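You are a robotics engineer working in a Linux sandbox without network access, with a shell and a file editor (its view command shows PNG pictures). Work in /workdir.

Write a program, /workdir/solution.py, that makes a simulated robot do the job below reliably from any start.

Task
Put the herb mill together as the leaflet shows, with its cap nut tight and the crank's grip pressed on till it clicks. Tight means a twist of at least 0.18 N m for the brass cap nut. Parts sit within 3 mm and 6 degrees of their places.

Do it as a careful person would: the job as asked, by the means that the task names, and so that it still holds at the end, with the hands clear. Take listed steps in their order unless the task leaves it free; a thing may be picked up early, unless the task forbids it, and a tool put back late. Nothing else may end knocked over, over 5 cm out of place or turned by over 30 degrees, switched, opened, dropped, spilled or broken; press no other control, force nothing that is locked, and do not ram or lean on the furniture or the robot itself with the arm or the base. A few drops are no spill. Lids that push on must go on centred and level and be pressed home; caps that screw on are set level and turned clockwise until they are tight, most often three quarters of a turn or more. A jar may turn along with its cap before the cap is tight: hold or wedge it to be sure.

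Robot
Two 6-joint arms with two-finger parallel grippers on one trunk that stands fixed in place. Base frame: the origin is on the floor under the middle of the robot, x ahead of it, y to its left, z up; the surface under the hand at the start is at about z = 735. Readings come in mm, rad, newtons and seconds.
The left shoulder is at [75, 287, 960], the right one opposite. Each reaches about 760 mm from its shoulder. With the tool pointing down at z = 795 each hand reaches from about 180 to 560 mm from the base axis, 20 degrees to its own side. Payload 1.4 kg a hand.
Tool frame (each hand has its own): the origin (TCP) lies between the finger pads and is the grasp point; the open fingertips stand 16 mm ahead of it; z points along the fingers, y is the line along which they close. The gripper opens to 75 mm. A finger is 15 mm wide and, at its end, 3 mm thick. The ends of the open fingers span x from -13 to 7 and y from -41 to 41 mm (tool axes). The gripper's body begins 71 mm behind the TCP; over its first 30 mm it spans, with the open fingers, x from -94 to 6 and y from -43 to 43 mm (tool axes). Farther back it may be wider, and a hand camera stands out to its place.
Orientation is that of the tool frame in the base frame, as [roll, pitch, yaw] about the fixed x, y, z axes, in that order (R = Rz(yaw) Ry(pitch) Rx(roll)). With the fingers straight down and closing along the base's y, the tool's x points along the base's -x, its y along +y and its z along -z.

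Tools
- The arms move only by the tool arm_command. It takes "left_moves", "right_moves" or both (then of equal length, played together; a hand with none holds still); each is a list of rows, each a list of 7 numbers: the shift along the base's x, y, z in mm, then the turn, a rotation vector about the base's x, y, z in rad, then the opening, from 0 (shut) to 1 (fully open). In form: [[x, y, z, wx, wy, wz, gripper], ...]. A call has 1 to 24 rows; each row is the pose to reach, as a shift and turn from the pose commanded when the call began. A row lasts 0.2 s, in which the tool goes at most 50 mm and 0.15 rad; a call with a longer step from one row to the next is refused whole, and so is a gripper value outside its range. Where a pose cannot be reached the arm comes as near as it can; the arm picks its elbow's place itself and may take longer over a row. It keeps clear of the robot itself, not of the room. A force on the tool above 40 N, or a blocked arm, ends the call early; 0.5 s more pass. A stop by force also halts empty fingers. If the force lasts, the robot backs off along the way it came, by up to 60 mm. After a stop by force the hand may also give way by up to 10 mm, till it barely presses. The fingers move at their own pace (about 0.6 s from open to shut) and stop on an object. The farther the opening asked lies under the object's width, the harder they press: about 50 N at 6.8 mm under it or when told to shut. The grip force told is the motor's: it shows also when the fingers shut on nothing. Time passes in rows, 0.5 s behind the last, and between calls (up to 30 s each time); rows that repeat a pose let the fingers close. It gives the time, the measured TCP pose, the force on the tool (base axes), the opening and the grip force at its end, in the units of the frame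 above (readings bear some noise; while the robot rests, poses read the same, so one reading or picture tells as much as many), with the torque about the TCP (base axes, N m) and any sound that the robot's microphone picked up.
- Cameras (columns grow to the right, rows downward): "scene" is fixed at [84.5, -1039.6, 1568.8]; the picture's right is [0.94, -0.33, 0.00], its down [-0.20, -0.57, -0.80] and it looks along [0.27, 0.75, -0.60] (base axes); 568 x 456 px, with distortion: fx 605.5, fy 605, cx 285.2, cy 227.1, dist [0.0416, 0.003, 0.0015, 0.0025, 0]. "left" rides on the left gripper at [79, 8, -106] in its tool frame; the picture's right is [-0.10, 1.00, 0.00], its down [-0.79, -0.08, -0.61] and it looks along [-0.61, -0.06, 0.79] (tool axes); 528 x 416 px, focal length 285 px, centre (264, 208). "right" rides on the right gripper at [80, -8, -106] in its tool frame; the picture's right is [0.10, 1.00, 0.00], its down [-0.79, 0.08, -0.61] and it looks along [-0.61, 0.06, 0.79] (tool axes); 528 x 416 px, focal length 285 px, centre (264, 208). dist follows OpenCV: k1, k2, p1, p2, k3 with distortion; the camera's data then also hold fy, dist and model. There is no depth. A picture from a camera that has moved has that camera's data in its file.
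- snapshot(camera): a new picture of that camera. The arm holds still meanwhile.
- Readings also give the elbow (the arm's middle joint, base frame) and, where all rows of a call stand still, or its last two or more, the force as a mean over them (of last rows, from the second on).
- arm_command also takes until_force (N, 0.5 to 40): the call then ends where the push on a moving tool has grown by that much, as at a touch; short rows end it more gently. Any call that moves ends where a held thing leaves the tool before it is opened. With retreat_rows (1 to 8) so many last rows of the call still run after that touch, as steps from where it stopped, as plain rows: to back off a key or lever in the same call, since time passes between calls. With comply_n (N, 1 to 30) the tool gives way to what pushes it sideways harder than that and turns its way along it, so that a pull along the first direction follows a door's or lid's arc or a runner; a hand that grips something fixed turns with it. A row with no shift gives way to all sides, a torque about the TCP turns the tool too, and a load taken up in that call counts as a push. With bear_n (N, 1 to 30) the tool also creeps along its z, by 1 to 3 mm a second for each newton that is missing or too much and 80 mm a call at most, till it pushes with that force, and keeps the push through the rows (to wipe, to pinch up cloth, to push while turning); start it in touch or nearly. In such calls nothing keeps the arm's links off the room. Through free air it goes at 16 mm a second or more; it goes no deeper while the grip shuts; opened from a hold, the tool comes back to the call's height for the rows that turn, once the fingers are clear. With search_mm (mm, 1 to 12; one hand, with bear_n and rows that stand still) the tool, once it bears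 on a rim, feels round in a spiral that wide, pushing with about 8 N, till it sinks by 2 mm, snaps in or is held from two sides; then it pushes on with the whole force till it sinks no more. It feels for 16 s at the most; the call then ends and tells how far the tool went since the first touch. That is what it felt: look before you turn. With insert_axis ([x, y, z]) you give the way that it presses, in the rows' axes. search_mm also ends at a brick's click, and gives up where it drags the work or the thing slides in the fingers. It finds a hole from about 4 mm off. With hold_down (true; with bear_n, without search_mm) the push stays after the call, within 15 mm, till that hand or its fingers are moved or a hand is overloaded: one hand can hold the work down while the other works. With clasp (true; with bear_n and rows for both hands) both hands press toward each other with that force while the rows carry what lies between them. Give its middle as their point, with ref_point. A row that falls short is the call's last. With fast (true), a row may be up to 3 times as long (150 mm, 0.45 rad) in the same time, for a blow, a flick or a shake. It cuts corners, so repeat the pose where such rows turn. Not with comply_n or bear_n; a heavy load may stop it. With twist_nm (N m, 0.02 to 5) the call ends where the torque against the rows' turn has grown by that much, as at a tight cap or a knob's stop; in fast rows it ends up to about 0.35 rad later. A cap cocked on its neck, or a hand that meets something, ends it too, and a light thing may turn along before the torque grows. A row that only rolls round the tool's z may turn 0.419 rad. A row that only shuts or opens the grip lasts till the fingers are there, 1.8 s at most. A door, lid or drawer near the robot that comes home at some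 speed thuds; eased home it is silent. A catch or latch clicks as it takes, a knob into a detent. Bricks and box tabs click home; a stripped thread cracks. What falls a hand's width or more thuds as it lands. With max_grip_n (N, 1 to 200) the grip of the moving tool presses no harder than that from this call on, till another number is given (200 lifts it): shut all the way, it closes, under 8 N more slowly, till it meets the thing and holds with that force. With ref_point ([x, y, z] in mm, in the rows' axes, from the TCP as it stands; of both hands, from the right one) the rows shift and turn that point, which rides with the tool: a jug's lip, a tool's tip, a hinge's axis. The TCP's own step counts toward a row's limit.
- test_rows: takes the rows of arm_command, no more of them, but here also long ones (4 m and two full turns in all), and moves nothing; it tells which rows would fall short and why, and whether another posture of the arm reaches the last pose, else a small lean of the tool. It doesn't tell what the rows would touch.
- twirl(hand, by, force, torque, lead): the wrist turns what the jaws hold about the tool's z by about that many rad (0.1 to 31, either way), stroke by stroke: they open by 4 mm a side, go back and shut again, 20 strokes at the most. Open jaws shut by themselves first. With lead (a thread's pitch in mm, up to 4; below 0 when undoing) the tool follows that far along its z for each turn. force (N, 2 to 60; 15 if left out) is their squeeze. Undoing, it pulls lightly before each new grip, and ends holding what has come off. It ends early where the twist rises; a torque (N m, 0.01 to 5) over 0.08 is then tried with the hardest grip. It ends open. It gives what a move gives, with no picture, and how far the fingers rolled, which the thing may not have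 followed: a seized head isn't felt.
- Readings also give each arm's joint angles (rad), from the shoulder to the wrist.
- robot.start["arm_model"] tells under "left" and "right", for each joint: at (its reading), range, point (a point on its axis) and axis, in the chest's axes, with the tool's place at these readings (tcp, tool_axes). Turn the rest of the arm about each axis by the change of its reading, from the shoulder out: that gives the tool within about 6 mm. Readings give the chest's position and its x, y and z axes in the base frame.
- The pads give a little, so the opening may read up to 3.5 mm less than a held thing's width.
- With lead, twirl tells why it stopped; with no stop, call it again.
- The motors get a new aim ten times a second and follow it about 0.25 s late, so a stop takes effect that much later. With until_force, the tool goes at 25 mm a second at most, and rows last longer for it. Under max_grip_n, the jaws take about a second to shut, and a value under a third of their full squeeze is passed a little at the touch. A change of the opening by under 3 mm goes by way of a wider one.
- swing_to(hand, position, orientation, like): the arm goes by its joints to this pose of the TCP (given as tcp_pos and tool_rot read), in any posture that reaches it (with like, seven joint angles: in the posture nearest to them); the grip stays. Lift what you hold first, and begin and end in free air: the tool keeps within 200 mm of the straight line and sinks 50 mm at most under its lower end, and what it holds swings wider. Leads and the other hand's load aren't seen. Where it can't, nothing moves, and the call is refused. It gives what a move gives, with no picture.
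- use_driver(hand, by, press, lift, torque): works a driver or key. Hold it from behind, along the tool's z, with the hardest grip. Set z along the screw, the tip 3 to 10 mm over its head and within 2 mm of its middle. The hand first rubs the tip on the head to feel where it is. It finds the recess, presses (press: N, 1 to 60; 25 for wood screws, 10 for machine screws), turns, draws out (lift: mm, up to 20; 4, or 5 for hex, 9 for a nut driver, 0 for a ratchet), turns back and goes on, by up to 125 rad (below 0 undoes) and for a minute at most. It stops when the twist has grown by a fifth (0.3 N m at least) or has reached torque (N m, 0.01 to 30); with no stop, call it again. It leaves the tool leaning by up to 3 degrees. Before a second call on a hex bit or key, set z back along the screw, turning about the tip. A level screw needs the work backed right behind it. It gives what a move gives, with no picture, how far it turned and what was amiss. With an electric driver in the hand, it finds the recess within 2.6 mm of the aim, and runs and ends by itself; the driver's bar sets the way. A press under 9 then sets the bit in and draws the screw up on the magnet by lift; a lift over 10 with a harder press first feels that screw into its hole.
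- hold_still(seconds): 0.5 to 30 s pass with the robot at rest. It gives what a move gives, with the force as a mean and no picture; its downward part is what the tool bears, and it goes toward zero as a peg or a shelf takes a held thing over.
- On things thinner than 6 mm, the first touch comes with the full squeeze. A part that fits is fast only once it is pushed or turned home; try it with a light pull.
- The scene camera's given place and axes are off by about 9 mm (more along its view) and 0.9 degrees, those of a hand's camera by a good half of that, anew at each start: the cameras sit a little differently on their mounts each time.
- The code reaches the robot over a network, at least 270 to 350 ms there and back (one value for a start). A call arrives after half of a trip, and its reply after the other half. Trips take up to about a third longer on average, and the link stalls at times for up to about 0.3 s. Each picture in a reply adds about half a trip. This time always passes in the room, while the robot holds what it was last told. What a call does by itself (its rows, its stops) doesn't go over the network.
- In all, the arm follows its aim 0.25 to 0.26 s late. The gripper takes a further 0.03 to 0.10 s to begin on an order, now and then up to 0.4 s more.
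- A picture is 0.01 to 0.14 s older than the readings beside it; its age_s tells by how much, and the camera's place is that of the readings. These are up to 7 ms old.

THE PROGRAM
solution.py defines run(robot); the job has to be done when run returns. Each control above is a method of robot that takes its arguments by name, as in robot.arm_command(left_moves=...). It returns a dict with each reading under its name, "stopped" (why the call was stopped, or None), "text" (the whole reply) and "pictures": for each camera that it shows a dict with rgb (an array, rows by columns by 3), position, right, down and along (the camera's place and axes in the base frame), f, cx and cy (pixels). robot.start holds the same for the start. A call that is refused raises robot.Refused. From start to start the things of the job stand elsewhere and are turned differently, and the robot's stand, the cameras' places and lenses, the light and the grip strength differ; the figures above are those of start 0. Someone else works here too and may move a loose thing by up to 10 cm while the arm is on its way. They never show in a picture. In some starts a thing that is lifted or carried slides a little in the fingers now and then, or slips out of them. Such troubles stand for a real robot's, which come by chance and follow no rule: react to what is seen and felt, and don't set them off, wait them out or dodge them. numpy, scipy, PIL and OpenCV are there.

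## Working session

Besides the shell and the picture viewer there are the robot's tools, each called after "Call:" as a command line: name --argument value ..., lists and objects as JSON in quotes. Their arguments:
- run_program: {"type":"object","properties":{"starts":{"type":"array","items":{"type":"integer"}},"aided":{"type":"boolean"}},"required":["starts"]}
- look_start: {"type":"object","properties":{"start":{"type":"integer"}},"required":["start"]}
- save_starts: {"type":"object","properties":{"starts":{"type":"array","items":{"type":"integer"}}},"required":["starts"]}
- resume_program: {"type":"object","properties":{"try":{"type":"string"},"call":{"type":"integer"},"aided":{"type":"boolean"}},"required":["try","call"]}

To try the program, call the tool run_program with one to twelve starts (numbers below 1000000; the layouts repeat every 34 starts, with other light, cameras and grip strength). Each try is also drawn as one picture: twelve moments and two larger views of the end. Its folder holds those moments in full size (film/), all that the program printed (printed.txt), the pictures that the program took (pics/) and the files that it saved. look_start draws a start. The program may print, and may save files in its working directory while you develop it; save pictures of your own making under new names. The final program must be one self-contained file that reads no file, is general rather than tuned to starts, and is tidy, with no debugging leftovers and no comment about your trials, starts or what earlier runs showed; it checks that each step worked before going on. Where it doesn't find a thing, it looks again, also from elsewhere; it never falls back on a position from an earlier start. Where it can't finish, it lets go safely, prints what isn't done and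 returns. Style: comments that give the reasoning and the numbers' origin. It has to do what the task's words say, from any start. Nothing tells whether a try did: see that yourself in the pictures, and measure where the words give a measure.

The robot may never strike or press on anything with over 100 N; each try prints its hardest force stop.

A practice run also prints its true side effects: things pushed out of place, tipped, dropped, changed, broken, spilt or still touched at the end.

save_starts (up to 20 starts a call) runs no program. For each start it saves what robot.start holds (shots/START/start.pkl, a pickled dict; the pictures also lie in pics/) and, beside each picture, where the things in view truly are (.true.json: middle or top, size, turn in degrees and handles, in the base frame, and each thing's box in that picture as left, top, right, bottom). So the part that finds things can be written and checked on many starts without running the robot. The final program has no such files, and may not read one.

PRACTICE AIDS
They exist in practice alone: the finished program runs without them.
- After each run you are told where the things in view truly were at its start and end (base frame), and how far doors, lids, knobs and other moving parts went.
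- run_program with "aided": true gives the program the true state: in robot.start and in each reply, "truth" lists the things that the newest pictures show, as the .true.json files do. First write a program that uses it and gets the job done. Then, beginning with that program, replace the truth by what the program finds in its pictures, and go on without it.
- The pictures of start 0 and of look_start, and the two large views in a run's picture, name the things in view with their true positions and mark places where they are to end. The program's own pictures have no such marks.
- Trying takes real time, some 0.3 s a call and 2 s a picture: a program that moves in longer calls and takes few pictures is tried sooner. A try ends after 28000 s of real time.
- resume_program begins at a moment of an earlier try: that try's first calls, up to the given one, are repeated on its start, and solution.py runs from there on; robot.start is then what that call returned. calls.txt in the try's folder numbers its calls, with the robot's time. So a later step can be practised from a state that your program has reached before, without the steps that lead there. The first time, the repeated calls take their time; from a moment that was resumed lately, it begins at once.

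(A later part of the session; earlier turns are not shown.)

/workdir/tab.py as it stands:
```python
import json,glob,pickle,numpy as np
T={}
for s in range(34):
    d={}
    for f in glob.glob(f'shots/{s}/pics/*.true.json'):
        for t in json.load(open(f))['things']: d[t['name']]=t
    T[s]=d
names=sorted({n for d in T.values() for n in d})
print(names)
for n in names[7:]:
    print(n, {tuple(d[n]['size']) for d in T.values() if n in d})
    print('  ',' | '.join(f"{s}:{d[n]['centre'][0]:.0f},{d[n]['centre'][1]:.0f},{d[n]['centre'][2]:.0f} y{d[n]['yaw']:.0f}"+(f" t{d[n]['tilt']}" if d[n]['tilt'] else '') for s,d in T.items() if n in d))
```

```bash
cd /workdir; cat src/k_nut.py; cat e16.py; cat dev_head.py; cat fake.py
```

```text
# ---------------------------------------------------------------------------
# The last steps: crank, nut, grip and box.
# ---------------------------------------------------------------------------

class Fitter(Stack):
    def on_shaft(self, arm, grasp, yaws, height):
        """Joint angles for a grasp on the shaft's top; yaws count from the mill's."""
        mill = self.things[MILL].pose
        top = apply(self.things[CONE].pose, (NUT.seat - CONE.seat) * UP)
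        axis = shifted(mill, (top - apply(mill, NUT.seat * UP)) * [1, 1, 0])
        return inverse(arm.base, axis @ at(z=height + 0 * np.asarray(yaws), yaw=yaws) @ grasp)

    def square_up(self):
        """Turns the shaft so that its square is in line with the mill. Fingers that shut on the
        square turn it parallel to themselves unless it stands over 28 degrees askew; then
        they stay 9.5 mm apart instead of 7, and it is within 22 degrees of a line 40 degrees on."""
        arm = self.arms[0]
        self.park(self.arms[1])
        grasp, yaws, height = tool_at((0, 0, 16.3)), np.arange(0, 360, 90), CRANK.seat + 3
        yaw = yaws[np.nanargmin(np.abs(self.on_shaft(arm, grasp, yaws + 20, height)[:, 5]))]
        arm.grip = 28 / 75
        self.go(arm, self.on_shaft(arm, grasp, yaw, 190))
        for turn in (0, 40, 0, 0, 40, 0):
            self.measure([arm])
            arm.poise(forward(arm.base, self.on_shaft(arm, grasp, yaw + turn, height)), PADS, 8)
            self.measure([arm])
            arm.touch_down(forward(arm.base, self.on_shaft(arm, grasp, yaw + turn, height)), PADS)
            arm.set_grip(0, max_grip_n=200)
            say("square", turn, arm.opening)
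            parallel = 5.5 < arm.opening < 8.2
            if parallel and turn:
                arm.follow(self.on_shaft(arm, grasp, span(yaw + turn, yaw, 8)[1:], height + 0.5), 20, free=False)
            arm.set_grip(28)
            if parallel and not turn:
                cone, off = self.things[CONE], yaw_of(inv(self.things[CONE].pose) @ arm.tool @ inv(grasp))
                cone.pose = cone.pose @ turned(2, off - yaw)
                return arm.line(shifted(arm.tool, 30 * UP), 10)
        raise Trouble("the shaft's square can't be turned into line")

    def put_crank(self):
        self.square_up()
        arm, goal = self.bring(CRANK)
        arms = self.approach(arm, goal)
        self.thread(arms, goal)
        off = yaw_of(inv(self.things[MILL].pose) @ self.things[CRANK].pose)
        if abs(off) > 2:
            arm.follow(self.on_shaft(arm, inv(arm.hold), span(off, 0, 8)[1:], CRANK.seat), 12, free=False)
            self.things[CONE].pose = self.things[CONE].pose @ turned(2, -off)
        self.leave(arms)

    def plan_strokes(self, grasp):
        """The right hand's pose with its fingers to both sides of the crank's end, and the yaws
        between which the left hand can then turn the nut."""
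        worker, holder = self.arms
        yaws = np.arange(0, 360, 10)
        postures = self.on_shaft(worker, grasp, yaws, NUT.seat + 3)
        free = (worker.slack(postures) > 0.05) & (worker.slack(self.on_shaft(worker, grasp, yaws, STEPS[NUT].hover)) > 0.02)
        # The lower corner of the fingertips lies beside the crank as it droops.
        cages = self.place_of(CRANK, None, CRANK.seat) @ tool_at((45, 0, -8.5), 180, np.arange(60, 91, 5)) @ at(-5.1, 0, -16.3)
        best = (3, None)
        for cage in cages[np.isfinite(pose_costs(self.room, holder, [cages, cages @ at(z=-45)], 36, self.mounted))]:
            clear = free.copy()
            clear[free] = apart(arm_spheres(worker, postures[free], 40), arm_spheres(holder, inverse(holder.base, cage), 36)) > 5
            runs = np.cumprod([np.roll(clear, -n) for n in range(15)], 0).sum(0) - 1
            scores = runs - np.abs(np.nan_to_num(postures[(np.arange(36) + runs // 2) % 36, 5])) / 4
            last = scores.argmax()
            best = max(best, (scores[last], (cage, yaws[last] + 10 * runs[last], yaws[last])), key=lambda found: found[0])
        if best[1] is None:
            raise Trouble("no hand can hold the crank while the nut is turned")
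        return best[1]

    def stroke(self, grasp, first, last, pace, **stop):
        """One clockwise turn of the nut between two yaws, with the crank held so that the shaft can't
        follow, and the way back. Both hands open between strokes, so that nothing stays strained.
        Gives how far the fingers went, and the twist at the end."""
        worker, holder = self.arms
        holder.set_grip(0, max_grip_n=200)
        worker.set_grip(0, max_grip_n=200)
        if not (23 < worker.opening < 29 and 14 < holder.opening < 24):
            raise Trouble("the fingers have not got the nut and the crank")
        worker.follow(self.on_shaft(worker, grasp, span(first, last, 8)[1:], self.floor_of(NUT) - 0.5), pace, free=False, **stop)
        now = last + (yaw_of(inv(self.things[MILL].pose) @ worker.tool @ inv(grasp)) - last + 20) % 360 - 20
        twist = worker.reply[worker.hand + "_moment"][2]
        self.unscrewed = max(0, self.unscrewed - (first - now) / 360 * PITCH)
        self.look(worker)
        say("stroke", int(first - now), self.unscrewed, twist, worker.opening, holder.opening, true_miss(NUT), true_miss(CRANK))
        worker.set_grip(40)
        holder.set_grip(36)
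        if worker.adrift:
            worker.resync()
        worker.follow(self.on_shaft(worker, grasp, span(now - 1, first, 8)[1:], self.floor_of(NUT)), 48)
        return first - now, twist

    def tighten(self):
        worker, holder = self.arms
        grasp = next(grip.tool for grip in NUT.grips if grip.lean == 0)
        _, first, last = self.plan_strokes(grasp)
        self.park(holder)
        worker.grip, holder.grip = 40 / 75, 36 / 75
        self.go(worker, self.on_shaft(worker, grasp, first, STEPS[NUT].hover))
        self.measure([worker])
        cage, first, last = self.plan_strokes(grasp)
        worker.line(forward(worker.base, self.on_shaft(worker, grasp, first, STEPS[NUT].hover)))
        self.go(holder, inverse(holder.base, cage @ at(z=-45)))
        view = self.stack_view(holder, False)
        cage = holder.tool @ inv(view.tool) @ cage
        say("holder off by", gap(holder.tool, view.tool) * D6, first - last)
        holder.line(cage @ at(z=-5), 8)
        holder.line(cage, 4)
        worker.line(forward(worker.base, self.on_shaft(worker, grasp, first, self.floor_of(NUT))), 5)
        stalls, spare = 0, 3 * 360
        while stalls < 2 and spare > 0:
            self.measure([worker])
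            turn, _ = self.stroke(grasp, first, last, 48, twist_nm=0.35)
            stalls = stalls + 1 if turn < 35 else 0
            spare -= turn * (self.unscrewed == 0)
        # The twist is read to about 0.15 N m only. So the fingers go on till they slip on the
        # nut, which with their full squeeze takes well over the 0.18 N m asked for.
        twists = [self.stroke(grasp, first, first - 40, 14)[1] for _ in range(3)]
        worker.line(shifted(worker.tool, 30 * UP), 10)
        holder.line(holder.tool @ at(z=-45), 10)
        left, self.unscrewed = self.unscrewed, 0
        self.things[CRANK].pose = self.place_of(CRANK)
        self.things[NUT].pose = self.place_of(NUT)
        self.measure([worker, holder])
        say("tight?", twists, left, self.shares, self.miss_of(CRANK), true_miss(NUT), true_miss(CRANK))
        short = self.sits([worker, holder], NUT)
        if short > 2 or np.median(twists) < 0.25:
            self.unscrewed = min(max(short, 0), THREAD)
            raise Trouble("the cap nut is not tight")

    def put_grip(self):
        arm, goal = self.bring(GRIP)
        arms = self.approach(arm, goal)
        self.thread(arms, goal)
        for depth in (12, 18, 24):
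            if not arm.clicked:
                arm.line(goal(GRIP.seat - depth) @ inv(arm.hold), 3, free=False)
                say("press", depth, arm.force, true_miss(GRIP))
        if not arm.clicked:
            raise Trouble("the grip does not click")
        # The crank is brought round to where the leaflet shows it, which also sets the shaft upright.
        arm.ease()
        self.measure(arms)
        home = apply(self.things[MILL].pose, (PIN, 0, GRIP.seat - 1))
        arm.line(shifted(arm.tool, home - self.things[GRIP].pose[:3, 3]), 3, free=False)
        self.things[CONE].pose = self.place_of(CONE)
        for part in (LID, SPACER, CRANK):
            self.things[part].pose = self.place_of(part, -yaw_of(inv(self.things[MILL].pose) @ self.things[CONE].pose))
        self.leave(arms)

    def put_box(self):
        def goal(height, out=86):
            return self.place_of(BOX, 0, height) @ at(y=-out)
        arm, _ = self.fetch(BOX, [goal(BOX.seat, 55)], 25, np.arange(2)[:, None, None] == 0)
        arms = self.approach(arm, goal)
        point, target = self.line_up(arms, goal, STEPS[BOX].gate, nose=np.array([0, 82, 0]))
        arm.dip(point, target[2], free=False)
        self.measure(arms); say("before", self.miss_of(BOX), true_miss(BOX))
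        arm.line(goal(BOX.seat + 0.5, 70) @ inv(arm.hold), 2, free=False)
        self.measure(arms); say("entered", self.miss_of(BOX), true_miss(BOX))
        arm.line(goal(BOX.seat + 0.5, 55) @ inv(arm.hold), 3, free=False)
        self.let_go(arm, 35)
        TAP.keep("box in", self)
        self.push_box(arm)

    def push_box(self, arm):
        yaw, lean, roll = np.array(list(itertools.product(range(0, 181, 30), range(0, 51, 10), range(-40, 41, 10)))).T
        tips = tool_at((0, -28, 20), yaw, lean, roll) @ at(1.7, 0, -16.3)
        box, kept = self.things[BOX], self.things[BOX].pose
        box.pose = self.place_of(BOX, 0)
        cost = pose_costs(self.room, arm, [box.pose @ at(y=-70) @ tips, box.pose @ tips], 0, self.mounted + [BOX]) + (lean + np.abs(roll)) / 40
        box.pose, tip = kept, tips[cost.argmin()]
        say("push", cost.min(), yaw[cost.argmin()], lean[cost.argmin()], roll[cost.argmin()])
        arm.grip = 0
        self.go(arm, inverse(arm.base, self.place_of(BOX, 0) @ at(y=-70) @ tip))
        for over in (4, 8):
            arm.line(self.place_of(BOX, 0) @ at(y=3 + over) @ tip, 4, free=False)
            self.look(arm); say("pushed", arm.force, true_miss(BOX), TAP.truth["mill body"]["centre"])
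            arm.line(self.place_of(BOX, 0) @ at(y=-15) @ tip, 6)
        self.mounted.append(BOX)
        box.pose = self.place_of(BOX, 0)
        arm.grip = 1.0
        self.go(arm, inverse(arm.base, shifted(self.place_of(BOX, 0) @ at(y=-60) @ tip, 60 * UP)))
        self.sits([arm], BOX)


D6=np.array([1,1,1,57.3,57.3,57.3])
def tpose(t,P): return at(*t['centre'],t['yaw'])@pose(-P.middle)
def setup(robot):
    W=Job(robot); T=robot.truth
    for a in W.arms: a.resync(); a.follow(park_of(a),40)
    t=T['mill body']; mill=Thing(MILL,tpose(t,MILL),spread(0.5,0.7,0.1+t['tilt'],0.5))
    for a in W.arms:
        s=np.sign(a.base[1]); find_mount(W.look(a))
        c=mill.middle; az=heading(c-a.base)
        C=np.array([(az+y,p,d) for y in range(-75,76,15) for p in range(-10,46,5) for d in (230,280,330)])
        P=tool_at([0,0,0],C[:,0],C[:,1]); ray=unit([-np.sin(0.28),0,np.cos(0.28)])
        P=shifted(P,c-apply(P,a.mount[:3,3])-C[:,2:]*(P[:,:3,:3]@ray)); J=inverse(a.base,P)
        ok=(a.slack(J)>0.12)&(P[:,2,3]>900)&(P[:,0,3]<560)&(s*P[:,1,3]>-110)&(P[:,1,3]<350)&(apply(P,a.mount[:3,3])[:,2]>920)
        J=J[ok]; got=[np.median(J,0)]; Wt=np.array([2,1,1,1,1.5,1])
        for k in range(5): got.append(J[np.min([norm((J-g)*Wt) for g in got],0).argmax()])
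        got=got[1:]
        while got:
            got.sort(key=lambda j:-norm(j-a.joints)); j=got.pop()
            mid=(j+a.joints)/2; Tm=forward(a.base,mid); up=inverse(a.base,shifted(Tm,[0,0,max(0,930-Tm[2,3])]))
            a.follow([mid if np.isnan(up).any() else up,j],40); v=W.look(a)
            sg=unit(mill.middle-v.eye); first=sum(x.arm is a for x in mill.sightings)<3
            tries=sorted([v.slide(MILL.shape,nudged(mill.pose,np.r_[sg*d,sg*r]),55 if first else 20) for d in ((-25,-12,0,12,25) if first else (0,)) for r in ((-.09,-.06,-.03,0,.03,.06,.09) if first else (0,))],key=lambda x:-x[0])
            f=max([v.fit(MILL.shape,X,spread(30,30,10,10),(5,5,4,4,3,3,2,2,1.5,1.5)) for _,X in tries[:3]],key=lambda f:f.share)
            if f.share>0.66: mill.saw(f); res=adjust(W.arms,[mill],2)
        a.follow(inverse(a.base,tool_at([300,s*200,1020],0,10)),40); W.look(a); a.follow(park_of(a),40)
    say('cal',len(mill.sightings),res)
    W.things[MILL]=mill; b=T.get('mill work board') or dict(centre=[440,0],yaw=-90); W.things[BOARD]=Thing(BOARD,at(*b['centre'][:2],735,b['yaw']+90))
    for P in PARTS: W.things[P]=Thing(P,tpose(T[P.name],P))
    return W

def aided_find(self,part):
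    t=TAP.truth[part.name]; T=tpose(t,part)
    if t['tilt']>60:
        raise RuntimeError('lying')
    if (t['tilt']>1 and tilt_of(self.things[part].pose)<0.1) or norm((apply(self.things[part].pose,part.middle)-t['centre'])[:2])>12: self.things[part]=Thing(part,self.room.rested(part,T))
    elif self.room.height(part,self.things[part].pose)<12: self.things[part]=Thing(part,self.room.rested(part,self.things[part].pose))
Hands.find=aided_find
def aided_lost(self,part):
    a=min(self.arms,key=lambda a:norm(a.tool[:3,3]-self.things[part].middle))
    self.go(a,raised(a,a.joints,50),(part,)); self.look(a); t=TAP.truth[part.name]; say('LOST',t)
    T=tpose(t,part); self.things[part]=Thing(part,T if t['tilt']<1 else self.room.rested(part,T))
Hands.lost=aided_lost
def run(robot):
    robot=Tap(robot)
    try:
        if STATE: W=Job(robot); robot.restore(W,STATE)
        else: W=setup(robot); W.mounted=[]
        if MILL not in W.mounted: robot.keep('cal',W); W.place_mill()
        for part in PARTS:
            if part in W.mounted: continue
            robot.keep(part.name,W)
            W.persist(part,{CRANK:W.put_crank,GRIP:W.put_grip,BOX:W.put_box}.get(part,lambda:W.put_on(part)))
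            if part is NUT: W.persist(None,W.tighten)
        for a in W.arms: W.park(a)
    except Exception: say(traceback.format_exc()[-700:])
    robot.save()


import pickle, time, traceback
np.set_printoptions(precision=1, suppress=True, linewidth=200)
KNOWN = {'t', 'text', 'stopped', 'pictures', 'truth', 'taken'}
class Tap:
    def __init__(s, robot):
        global TAP
        TAP = s; s.r = robot; s.start = STATE['start'] if STATE else robot.start; s.Refused = robot.Refused; s.log = [('start', {}, s.start)]
        s.truth = {t['name']: t for t in robot.start.get('truth', [])}; s.notes = []; s.lines = []; s.states = {}
    def __getattr__(s, name):
        def call(**k):
            try: r = getattr(s.r, name)(**k)
            except s.Refused as e:
                s.log.append((name, k, {'refused': str(e)})); say('REFUSED', name, e); raise
            s.log.append((name, k, {**r, 'pictures': {h: {**p, 'rgb': None, 'png': cv2.imencode('.png', np.asarray(p['rgb']))[1]} for h, p in r.get('pictures', {}).items() if name == 'snapshot'}}))
            for t in r.get('truth', []): s.truth[t['name']] = t
            if len(s.log) % 200 == 0: s.flush()
            odd = [f'{a}: {b}' for a, b in r.items() if a not in KNOWN and not a.startswith(('left_', 'right_', 'chest', 'stops so', 'hardest')) and 'joints allow' not in a]
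            if name != 'test_rows' and (r.get('stopped') or odd): say('  !!', name, r.get('stopped'), odd)
            return r
        return call
    done = 0
    def flush(s):
        pickle.dump(s.log[s.done:], open(f'log{s.done:05d}.pkl', 'wb')); s.log[s.done:] = [None] * (len(s.log) - s.done); s.done = len(s.log)
    def save(s):
        s.flush(); pickle.dump((s.notes, s.states), open('notes.pkl', 'wb'))
        open('say.txt', 'w').write('\n'.join(s.lines) + '\n')
    def keep(s, key, W):
        s.states[key] = dict(call=len(s.log) - 1, offset=STATE['call'] if STATE else 0, arms=[{k: (v.name if isinstance(v, Part) else v) for k, v in vars(a).items() if k not in ('robot', 'reply')} for a in W.arms],
            things={p.name: t.pose for p, t in W.things.items()}, mounted=[p.name for p in W.mounted], truth=dict(s.truth))
    def restore(s, W, st):
        N = {p.name: p for p in globals().values() if isinstance(p, Part)}
        for a, d in zip(W.arms, st['arms']): vars(a).update(d); a.held = N.get(a.held); a.read(s.start)
        for n, T in st['things'].items(): W.things[N[n]] = Thing(N[n], T)
        W.mounted = [N[n] for n in st['mounted']]; s.truth = {**st['truth'], **s.truth}
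def say(*a):
    TAP.lines.append(f"[{len(TAP.log) - 1}] " + ' '.join(f'{x:.2f}' if isinstance(x, float) else str(x) for x in a))
def note(kind, view, part, T, fit):
    TAP.notes.append(dict(i=len(TAP.log) - 1, hand=view.arm.hand, part=part.name, T=T, pose=fit.pose, share=fit.share, length=fit.length, weight=fit.weight,
        camera=view.camera, tool=view.tool, errors=view.arm.errors, motor=view.motor, held=view.arm.held is part, mount=view.arm.mount, blockers=[([p.name for p in globals().values() if isinstance(p, Part) and p.shape is sh][0], B) for sh, B in view.blockers]))
D6=np.array([1,1,1,57.3,57.3,57.3])
def tpose(t,P): return at(*t['centre'],t['yaw'])@pose(-P.middle)
def true_miss(P):
    if not TAP.truth: return ''
    t,m=TAP.truth[P.name],TAP.truth['mill body']; return 'TRUE',apply(turned(2,-m['yaw']),np.array(t['centre'])-m['centre'])+[0,0,MILL.middle[2]-P.middle[2]-P.seat],wrap(t['yaw']-m['yaw']),t['tilt']
# kinematic stand-in for the robot: catches coding errors and planning dead ends
import sys,pickle,inspect,os,json,glob,time
os.makedirs('/tmp/fk',exist_ok=True)
exec(compile(open('/workdir/solution.py').read(),'solution.py','exec'))
def truth_of(s):
    T={}
    for f in sorted(glob.glob(f'/workdir/shots/{s}/pics/*.true.json')):
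        j=json.load(open(f)); j=j if isinstance(j,list) else j.get('things',j)
        for t in j: T[t['name']]=t
    return T
class Fake:
    class Refused(Exception): pass
    def __init__(s,start):
        s.start=pickle.load(open(f'/workdir/shots/{start}/start.pkl','rb')); s.r={k:v for k,v in s.start.items() if k!='pictures'}; s.r['stopped']=None
        s.start['truth']=list(truth_of(start).values()); s.rows=0
        s.T={h:pose(s.r[h+'_tcp_pos'],Rotation.from_euler('xyz',s.r[h+'_tool_rot']).as_matrix()) for h in BASES}; s.w={h:0 for h in BASES}
    def out(s,h,T):
        s.T[h]=T; s.r[h+'_tcp_pos']=T[:3,3]; s.r[h+'_tool_rot']=Rotation.from_matrix(T[:3,:3]).as_euler('xyz'); s.r[h+'_moment']=[0,0,0.5]; return dict(s.r)
    def arm_command(s,**k):
        h='left' if 'left_moves' in k else 'right'; R=np.array(k[h+'_moves']); assert len(R)<=24 and not np.isnan(R).any(); s.rows+=len(R)+4
        P=nudged(s.T[h],np.vstack([np.zeros(6),R[:,:6]])); d=gap(P[1:],P[:-1]); assert norm(d[:,:3]).max()<=50.01 and norm(d[:,3:]).max()<=0.1501,d
        F={f.function:f.frame.f_locals for f in inspect.stack(0)}
        if R[-1,6]>0: s.w[h]=0
        elif 'stroke' in F: s.w[h]=25.6 if h=='left' else 18
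        elif 'square_up' in F: s.w[h]=7
        elif 'pick' in F: s.w[h]=F['pick']['hop'].grip.width-0.5
        s.r[h+'_opening']=max(75*R[-1,6],s.w[h]); r=s.out(h,P[-1])
        if 'put_grip' in F and 'press' in F: r['heard']='snap'
        return r
    def swing_to(s,hand,position,orientation,like): return s.out(hand,pose(position,Rotation.from_euler('xyz',orientation).as_matrix()))
    def snapshot(s,camera): return dict(pictures={camera:s.start['pictures'][camera]})
def seek(self,shape,T,known,reach,depths=(0,),expected=None):
    return SimpleNamespace(pose=T if expected is None else expected,share=0.9,length=500,weight=spread(1,1,1,1),pull=np.zeros(6),view=self)
View.seek=seek; DRAG*=0; STIFFNESS*=1000; Tap.flush=lambda s:0; cv2.imencode=lambda *a:(0,0)
def setup(robot):
    W=Job(robot); T=robot.truth
    for a in W.arms: a.resync(); a.follow(park_of(a),40)
    t=T['mill body']; W.things[MILL]=Thing(MILL,tpose(t,MILL)); b=T.get('mill work board') or dict(centre=[440,0],yaw=-90); W.things[BOARD]=Thing(BOARD,at(*b['centre'][:2],735,b['yaw']+90))
    for k,P in enumerate(PARTS):
        if P.name not in T: T[P.name]=dict(centre=[300,-600-60*k,750],yaw=0,tilt=0); print('unseen',P.name)
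        W.things[P]=Thing(P,tpose(T[P.name],P))
    return W
Hands.find=lambda self,part: self.things.__setitem__(part,Thing(part,self.room.rested(part,self.things[part].pose)))
if __name__=='__main__':
    os.chdir('/tmp/fk')
    for st in map(int,sys.argv[1:]):
        t=time.time(); r=Fake(st); run(r); print('##',st,'calls',len(TAP.log),'robot s',r.rows//5,'cpu',int(time.time()-t))
        print('\n'.join(l[:150] for l in TAP.lines if any(w in l for w in ('TROUBLE','==','Error','station','holder','push '))))
        if 'Error' in TAP.lines[-1]: print(TAP.lines[-1])
```

```bash
cd /workdir; cat ed.py; cat e2.py | head -40; cat dl.py; python3 tab.py | cut -c1-220 | head -50
```

```text
def sub(f,a,b):
    f='/workdir/src/'+f+'.py' if not f.endswith('.py') else f
    s=open(f).read(); assert s.count(a)==1,(f,s.count(a),a[:60]); open(f,'w').write(s.replace(a,b))
def between(f,a,z,b):
    f='/workdir/src/'+f+'.py' if not f.endswith('.py') else f
    s=open(f).read(); assert s.count(a)==1,(f,s.count(a),a[:60]); i=s.index(a); j=s.index(z,i) if z else len(s); open(f,'w').write(s[:i]+b+s[j:])
SURVEY=[(205,300,0,0),(380,320,0,8),(470,300,0,25),(410,100,-12,22),(300,90,-15,8),(200,120,-15,0)]
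def run(robot):
    robot=Tap(robot); A={h:Arm(robot,h) for h in BASES}; rng=np.random.default_rng(0)
    T={t['name']:t for t in robot.start['truth']}
    def park(a): a.follow(inverse(a.base,tool_at([200,np.sign(a.base[1])*310,1000])),40)
    def snap(a,tag):
        r=robot.snapshot(camera=a.hand); robot.log[-1][1]['tag']=tag
        for t in r.get('truth',[]): T[t['name']]=t
    for a in A.values(): a.resync(); park(a)
    for h,a in A.items():
        s=np.sign(a.base[1])
        for x,y,yaw,pitch in SURVEY:
            a.follow(inverse(a.base,tool_at([x,s*y,1030],s*yaw,pitch)),40); snap(a,'survey')
        c=np.array(T['mill body']['centre']); az=heading(c-a.base)
        C=np.array([(az+y,p,d) for y in range(-75,76,15) for p in range(-10,46,5) for d in (230,280,330)])
        P=tool_at([0,0,0],C[:,0],C[:,1]); ray=unit([-np.sin(0.28),0,np.cos(0.28)])
        P=shifted(P,c-apply(P,a.mount[:3,3])-C[:,2:]*(P[:,:3,:3]@ray)); J=inverse(a.base,P)
        ok=(a.slack(J)>0.12)&(P[:,2,3]>900)&(P[:,0,3]<560)&(s*P[:,1,3]>-110)&(P[:,1,3]<350)&(apply(P,a.mount[:3,3])[:,2]>920)
        J=J[ok]; got=[np.median(J,0)]; W=np.array([2,1,1,1,1.5,1])
        for k in range(5):
            if len(J): got.append(J[np.min([norm((J-g)*W) for g in got],0).argmax()])
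        got=got[1:]
        while got:
            got.sort(key=lambda j:-norm(j-a.joints)); j=got.pop()
            mid=(j+a.joints)/2; Tm=forward(a.base,mid); up=inverse(a.base,shifted(Tm,[0,0,max(0,930-Tm[2,3])]))
            a.follow([mid if np.isnan(up).any() else up,j],40); snap(a,'cal')
        a.follow(inverse(a.base,tool_at([300,s*200,1020],0,10)),40); park(a)
    robot.save()
import glob,os
for f in sorted(glob.glob('/workdir/src/*.py')): exec(compile(open(f).read(),f,'exec'))
from dv import load,snaps,mos
import pickle,time
BYNAME={p.name:p for p in PARTS+[MILL]}
def truth(L):
    T={}
    for n,k,r in L:
        for t in r.get('truth',[]): T[t['name']]=t
    return T
def tpose(t):
    P=BYNAME[t['name']]; T=at(*t['centre'],t['yaw'])
    return T@pose(-P.middle)
def views(L):
    A={h:Arm(SimpleNamespace(start=L[0][2]),h) for h in BASES}; out=[]
    for i,(n,k,r) in enumerate(L):
        if 'left_opening' in r:
            for a in A.values(): a.read(r)
        if n=='snapshot' and k['camera']!='scene':
            v=View(A[k['camera']],r['pictures'][k['camera']]); v.tag=k.get('tag',''); v.i=i; out.append(v)
    return A,out
def show(v,items,out=400,half=None,text='',gamma=0.7):
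    U=[v.project(apply(T,v.outline(sh,T)[0])) for sh,T in items]
    if len(U[0])==0: c=v.centre; half=264
    else: lo,hi=U[0].min(0),U[0].max(0); c=(lo+hi)/2; half=half or (hi-lo).max()/2+12
    k=out/(2*half); M=np.array([[-k,0,out/2+k*(c[0]-0.5)],[0,-k,out/2+k*(c[1]-0.5)]])
    im=cv2.warpAffine(np.ascontiguousarray(v.rgb[:,:,::-1]),M,(out,out),flags=cv2.INTER_CUBIC); im=(255*(im/255.)**gamma).astype(np.uint8)
    for u,col in zip(U,[(0,255,0),(255,255,0),(255,0,255),(0,128,255)]*5):
        for p in u: cv2.circle(im,tuple(np.round((out/2-k*(p-c))*16).astype(int).tolist()),10,col,-1,cv2.LINE_AA,4)
    cv2.putText(im,text,(4,14),0,0.5,(0,255,255),1); return im

ALL={p.name:p for p in globals().values() if isinstance(p,Part)}
class Run:
    def __init__(s,d):
        d=sorted(glob.glob(d))[-1]; s.d=d; s.L=load(d); s.N,s.S=pickle.load(open(d+'/notes.pkl','rb'))
    def view(s,i):
        n,k,r=s.L[i]; h=k['camera']; st=s.L[0][2]
        a=Arm(SimpleNamespace(start={**st,'pictures':{h:r['pictures'][h]}}),h)
        a.read([x[2] for x in s.L[:i] if 'left_opening' in x[2]][-1])
        ns=[n for n in s.N if n['i']==i]
        if ns: a.errors,a.mount,a.motor=ns[0]['errors'],ns[0]['mount'],ns[0]['motor']
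        v=View(a,r['pictures'][h]); v.notes=ns; (vars(v).update(camera=ns[-1]['camera'],tool=ns[-1]['tool']) if ns and 'camera' in ns[-1] else 0); v.truth={t['name']:t for t in r.get('truth',[])}; v.i=i; return v
    def draw(s,i,part=None,half=None,out=420,plain=False,gamma=0.7):
        v=s.view(i); U=[]
        for n in v.notes:
            v.blockers=[(ALL[b].shape,B) for b,B in n['blockers']]; U.append((n['part'],v.project(apply(n['pose'],v.outline(ALL[n['part']].shape,n['pose'])[0])),n))
        sel=[u for u in U if part is None or part in u[0]]
        if sel: n=sel[0][2]; u=v.project(apply(n['pose'],ALL[n['part']].shape.cloud)); u=np.clip(u,0,[528,416]); c=(u.min(0)+u.max(0))/2; half=half or np.ptp(u,axis=0).max()/2+15
        else: c=v.centre; half=half or 264
        k=out/(2*half); M=np.array([[-k,0,out/2+k*(c[0]-0.5)],[0,-k,out/2+k*(c[1]-0.5)]])
        im=cv2.warpAffine(np.ascontiguousarray(v.rgb[:,:,::-1]),M,(out,out),flags=cv2.INTER_CUBIC); im=(255*(im/255.)**gamma).astype(np.uint8)
        if not plain:
            for (_,u,_),col in zip(U,[(0,255,0),(255,255,0),(255,0,255),(0,128,255)]*5):
                for p in u: cv2.circle(im,tuple(np.round((out/2-k*(p-c))*16).astype(int).tolist()),8,col,-1,cv2.LINE_AA,4)
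        cv2.putText(im,f"{i} "+' '.join(f"{u[2]['share']:.2f}" for u in U),(4,14),0,0.5,(0,255,255),1); return im

def world(R,key,cls=None):
    st=R.S[key]; L=R.L; last=[r for n,k,r in L[:st['call']+1] if 'left_opening' in r][-1]
    start={**last,'pictures':L[0][2]['pictures']}
    for p in start['pictures'].values(): p.setdefault('rgb',None)
    W=(cls or Stack)(SimpleNamespace(start=start))
    for a,d in zip(W.arms,st['arms']): vars(a).update(d); a.held=ALL.get(a.held); a.read(start)
    for n,T in st['things'].items(): W.things[ALL[n]]=Thing(ALL[n],T)
    W.mounted=[ALL[n] for n in st['mounted']]; return W
def say(*a): print(*a)
def note(*a): pass
np.set_printoptions(precision=1, suppress=True, linewidth=200)
['brass cap nut', 'brass screen', 'catch box', 'cone burr', 'crank', 'crank grip', 'door lever', 'hopper lid', 'mill body', 'mill leaflet', 'mill work board', 'red hopper', 'ring burr', 'white spacer']
hopper lid {(95.0, 95.0, 25.0)}
   0:542,-257,753 y173 t8 | 1:504,-218,756 y119 | 2:620,-238,756 y1 | 3:468,-370,756 y179 | 4:629,-345,754 y-7 t9 | 5:486,-204,756 y-90 | 6:469,-147,756 y79 | 7:394,-279,756 y-77 | 8:361,-247,756 y141 | 9:438,-161,756 y-
mill body {(140.0, 140.0, 84.0)}
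   0:507,-101,785 y-160 t3 | 1:417,-62,786 y-90 | 2:604,-102,786 y4 | 3:576,-154,783 y-11 t5 | 4:433,-20,786 y-92 | 5:545,-46,785 y7 t2 | 6:509,9,784 y-72 t5 | 7:470,-112,786 y-151 | 8:418,44,786 y105 | 9:508,47,786 y96 
mill leaflet {(420.0, 193.0, 265.0)}
   7:734,-96,868 y-106 | 26:711,-67,868 y-95
mill work board {(800.0, 300.0, 20.0)}
   0:368,-54,745 y-90 | 1:357,-62,745 y-90 | 2:498,-27,745 y-89 | 3:411,-134,745 y-90 | 4:461,-34,745 y-90 | 5:411,-34,745 y-90 | 6:358,15,745 y-91 | 7:362,-93,745 y-90 | 8:311,16,745 y-90 | 9:411,16,745 y-90 | 10:405,86
red hopper {(94.0, 94.0, 51.0)}
   0:259,294,769 y-44 | 1:525,115,766 y107 t12 | 2:622,101,769 y3 | 3:376,42,769 y-168 | 4:532,175,769 y-54 | 5:582,214,766 y115 t11 | 6:448,282,769 y-155 | 7:387,82,769 y-92 | 8:298,314,769 y122 | 9:572,307,768 y174 t14
ring burr {(69.0, 56.0, 30.0)}
   0:534,104,756 y50 t13 | 1:507,258,759 y-79 | 2:556,362,759 y-133 | 3:280,-153,759 y6 | 4:337,145,759 y169 | 5:321,245,759 y132 | 6:407,162,759 y70 | 7:253,243,759 y-24 | 8:421,357,759 y-67 | 9:449,191,759 y5 | 10:316,
white spacer {(22.0, 22.0, 14.0)}
   0:331,-44,751 y172 | 1:220,109,751 y142 | 2:540,73,751 y-99 | 3:551,151,751 y-127 | 4:647,184,742 y-69 | 5:310,33,751 y113 | 6:292,397,751 y-24 | 7:345,2,751 y-89 | 8:307,408,751 y167 | 9:351,343,751 y21 | 10:308,422,
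```

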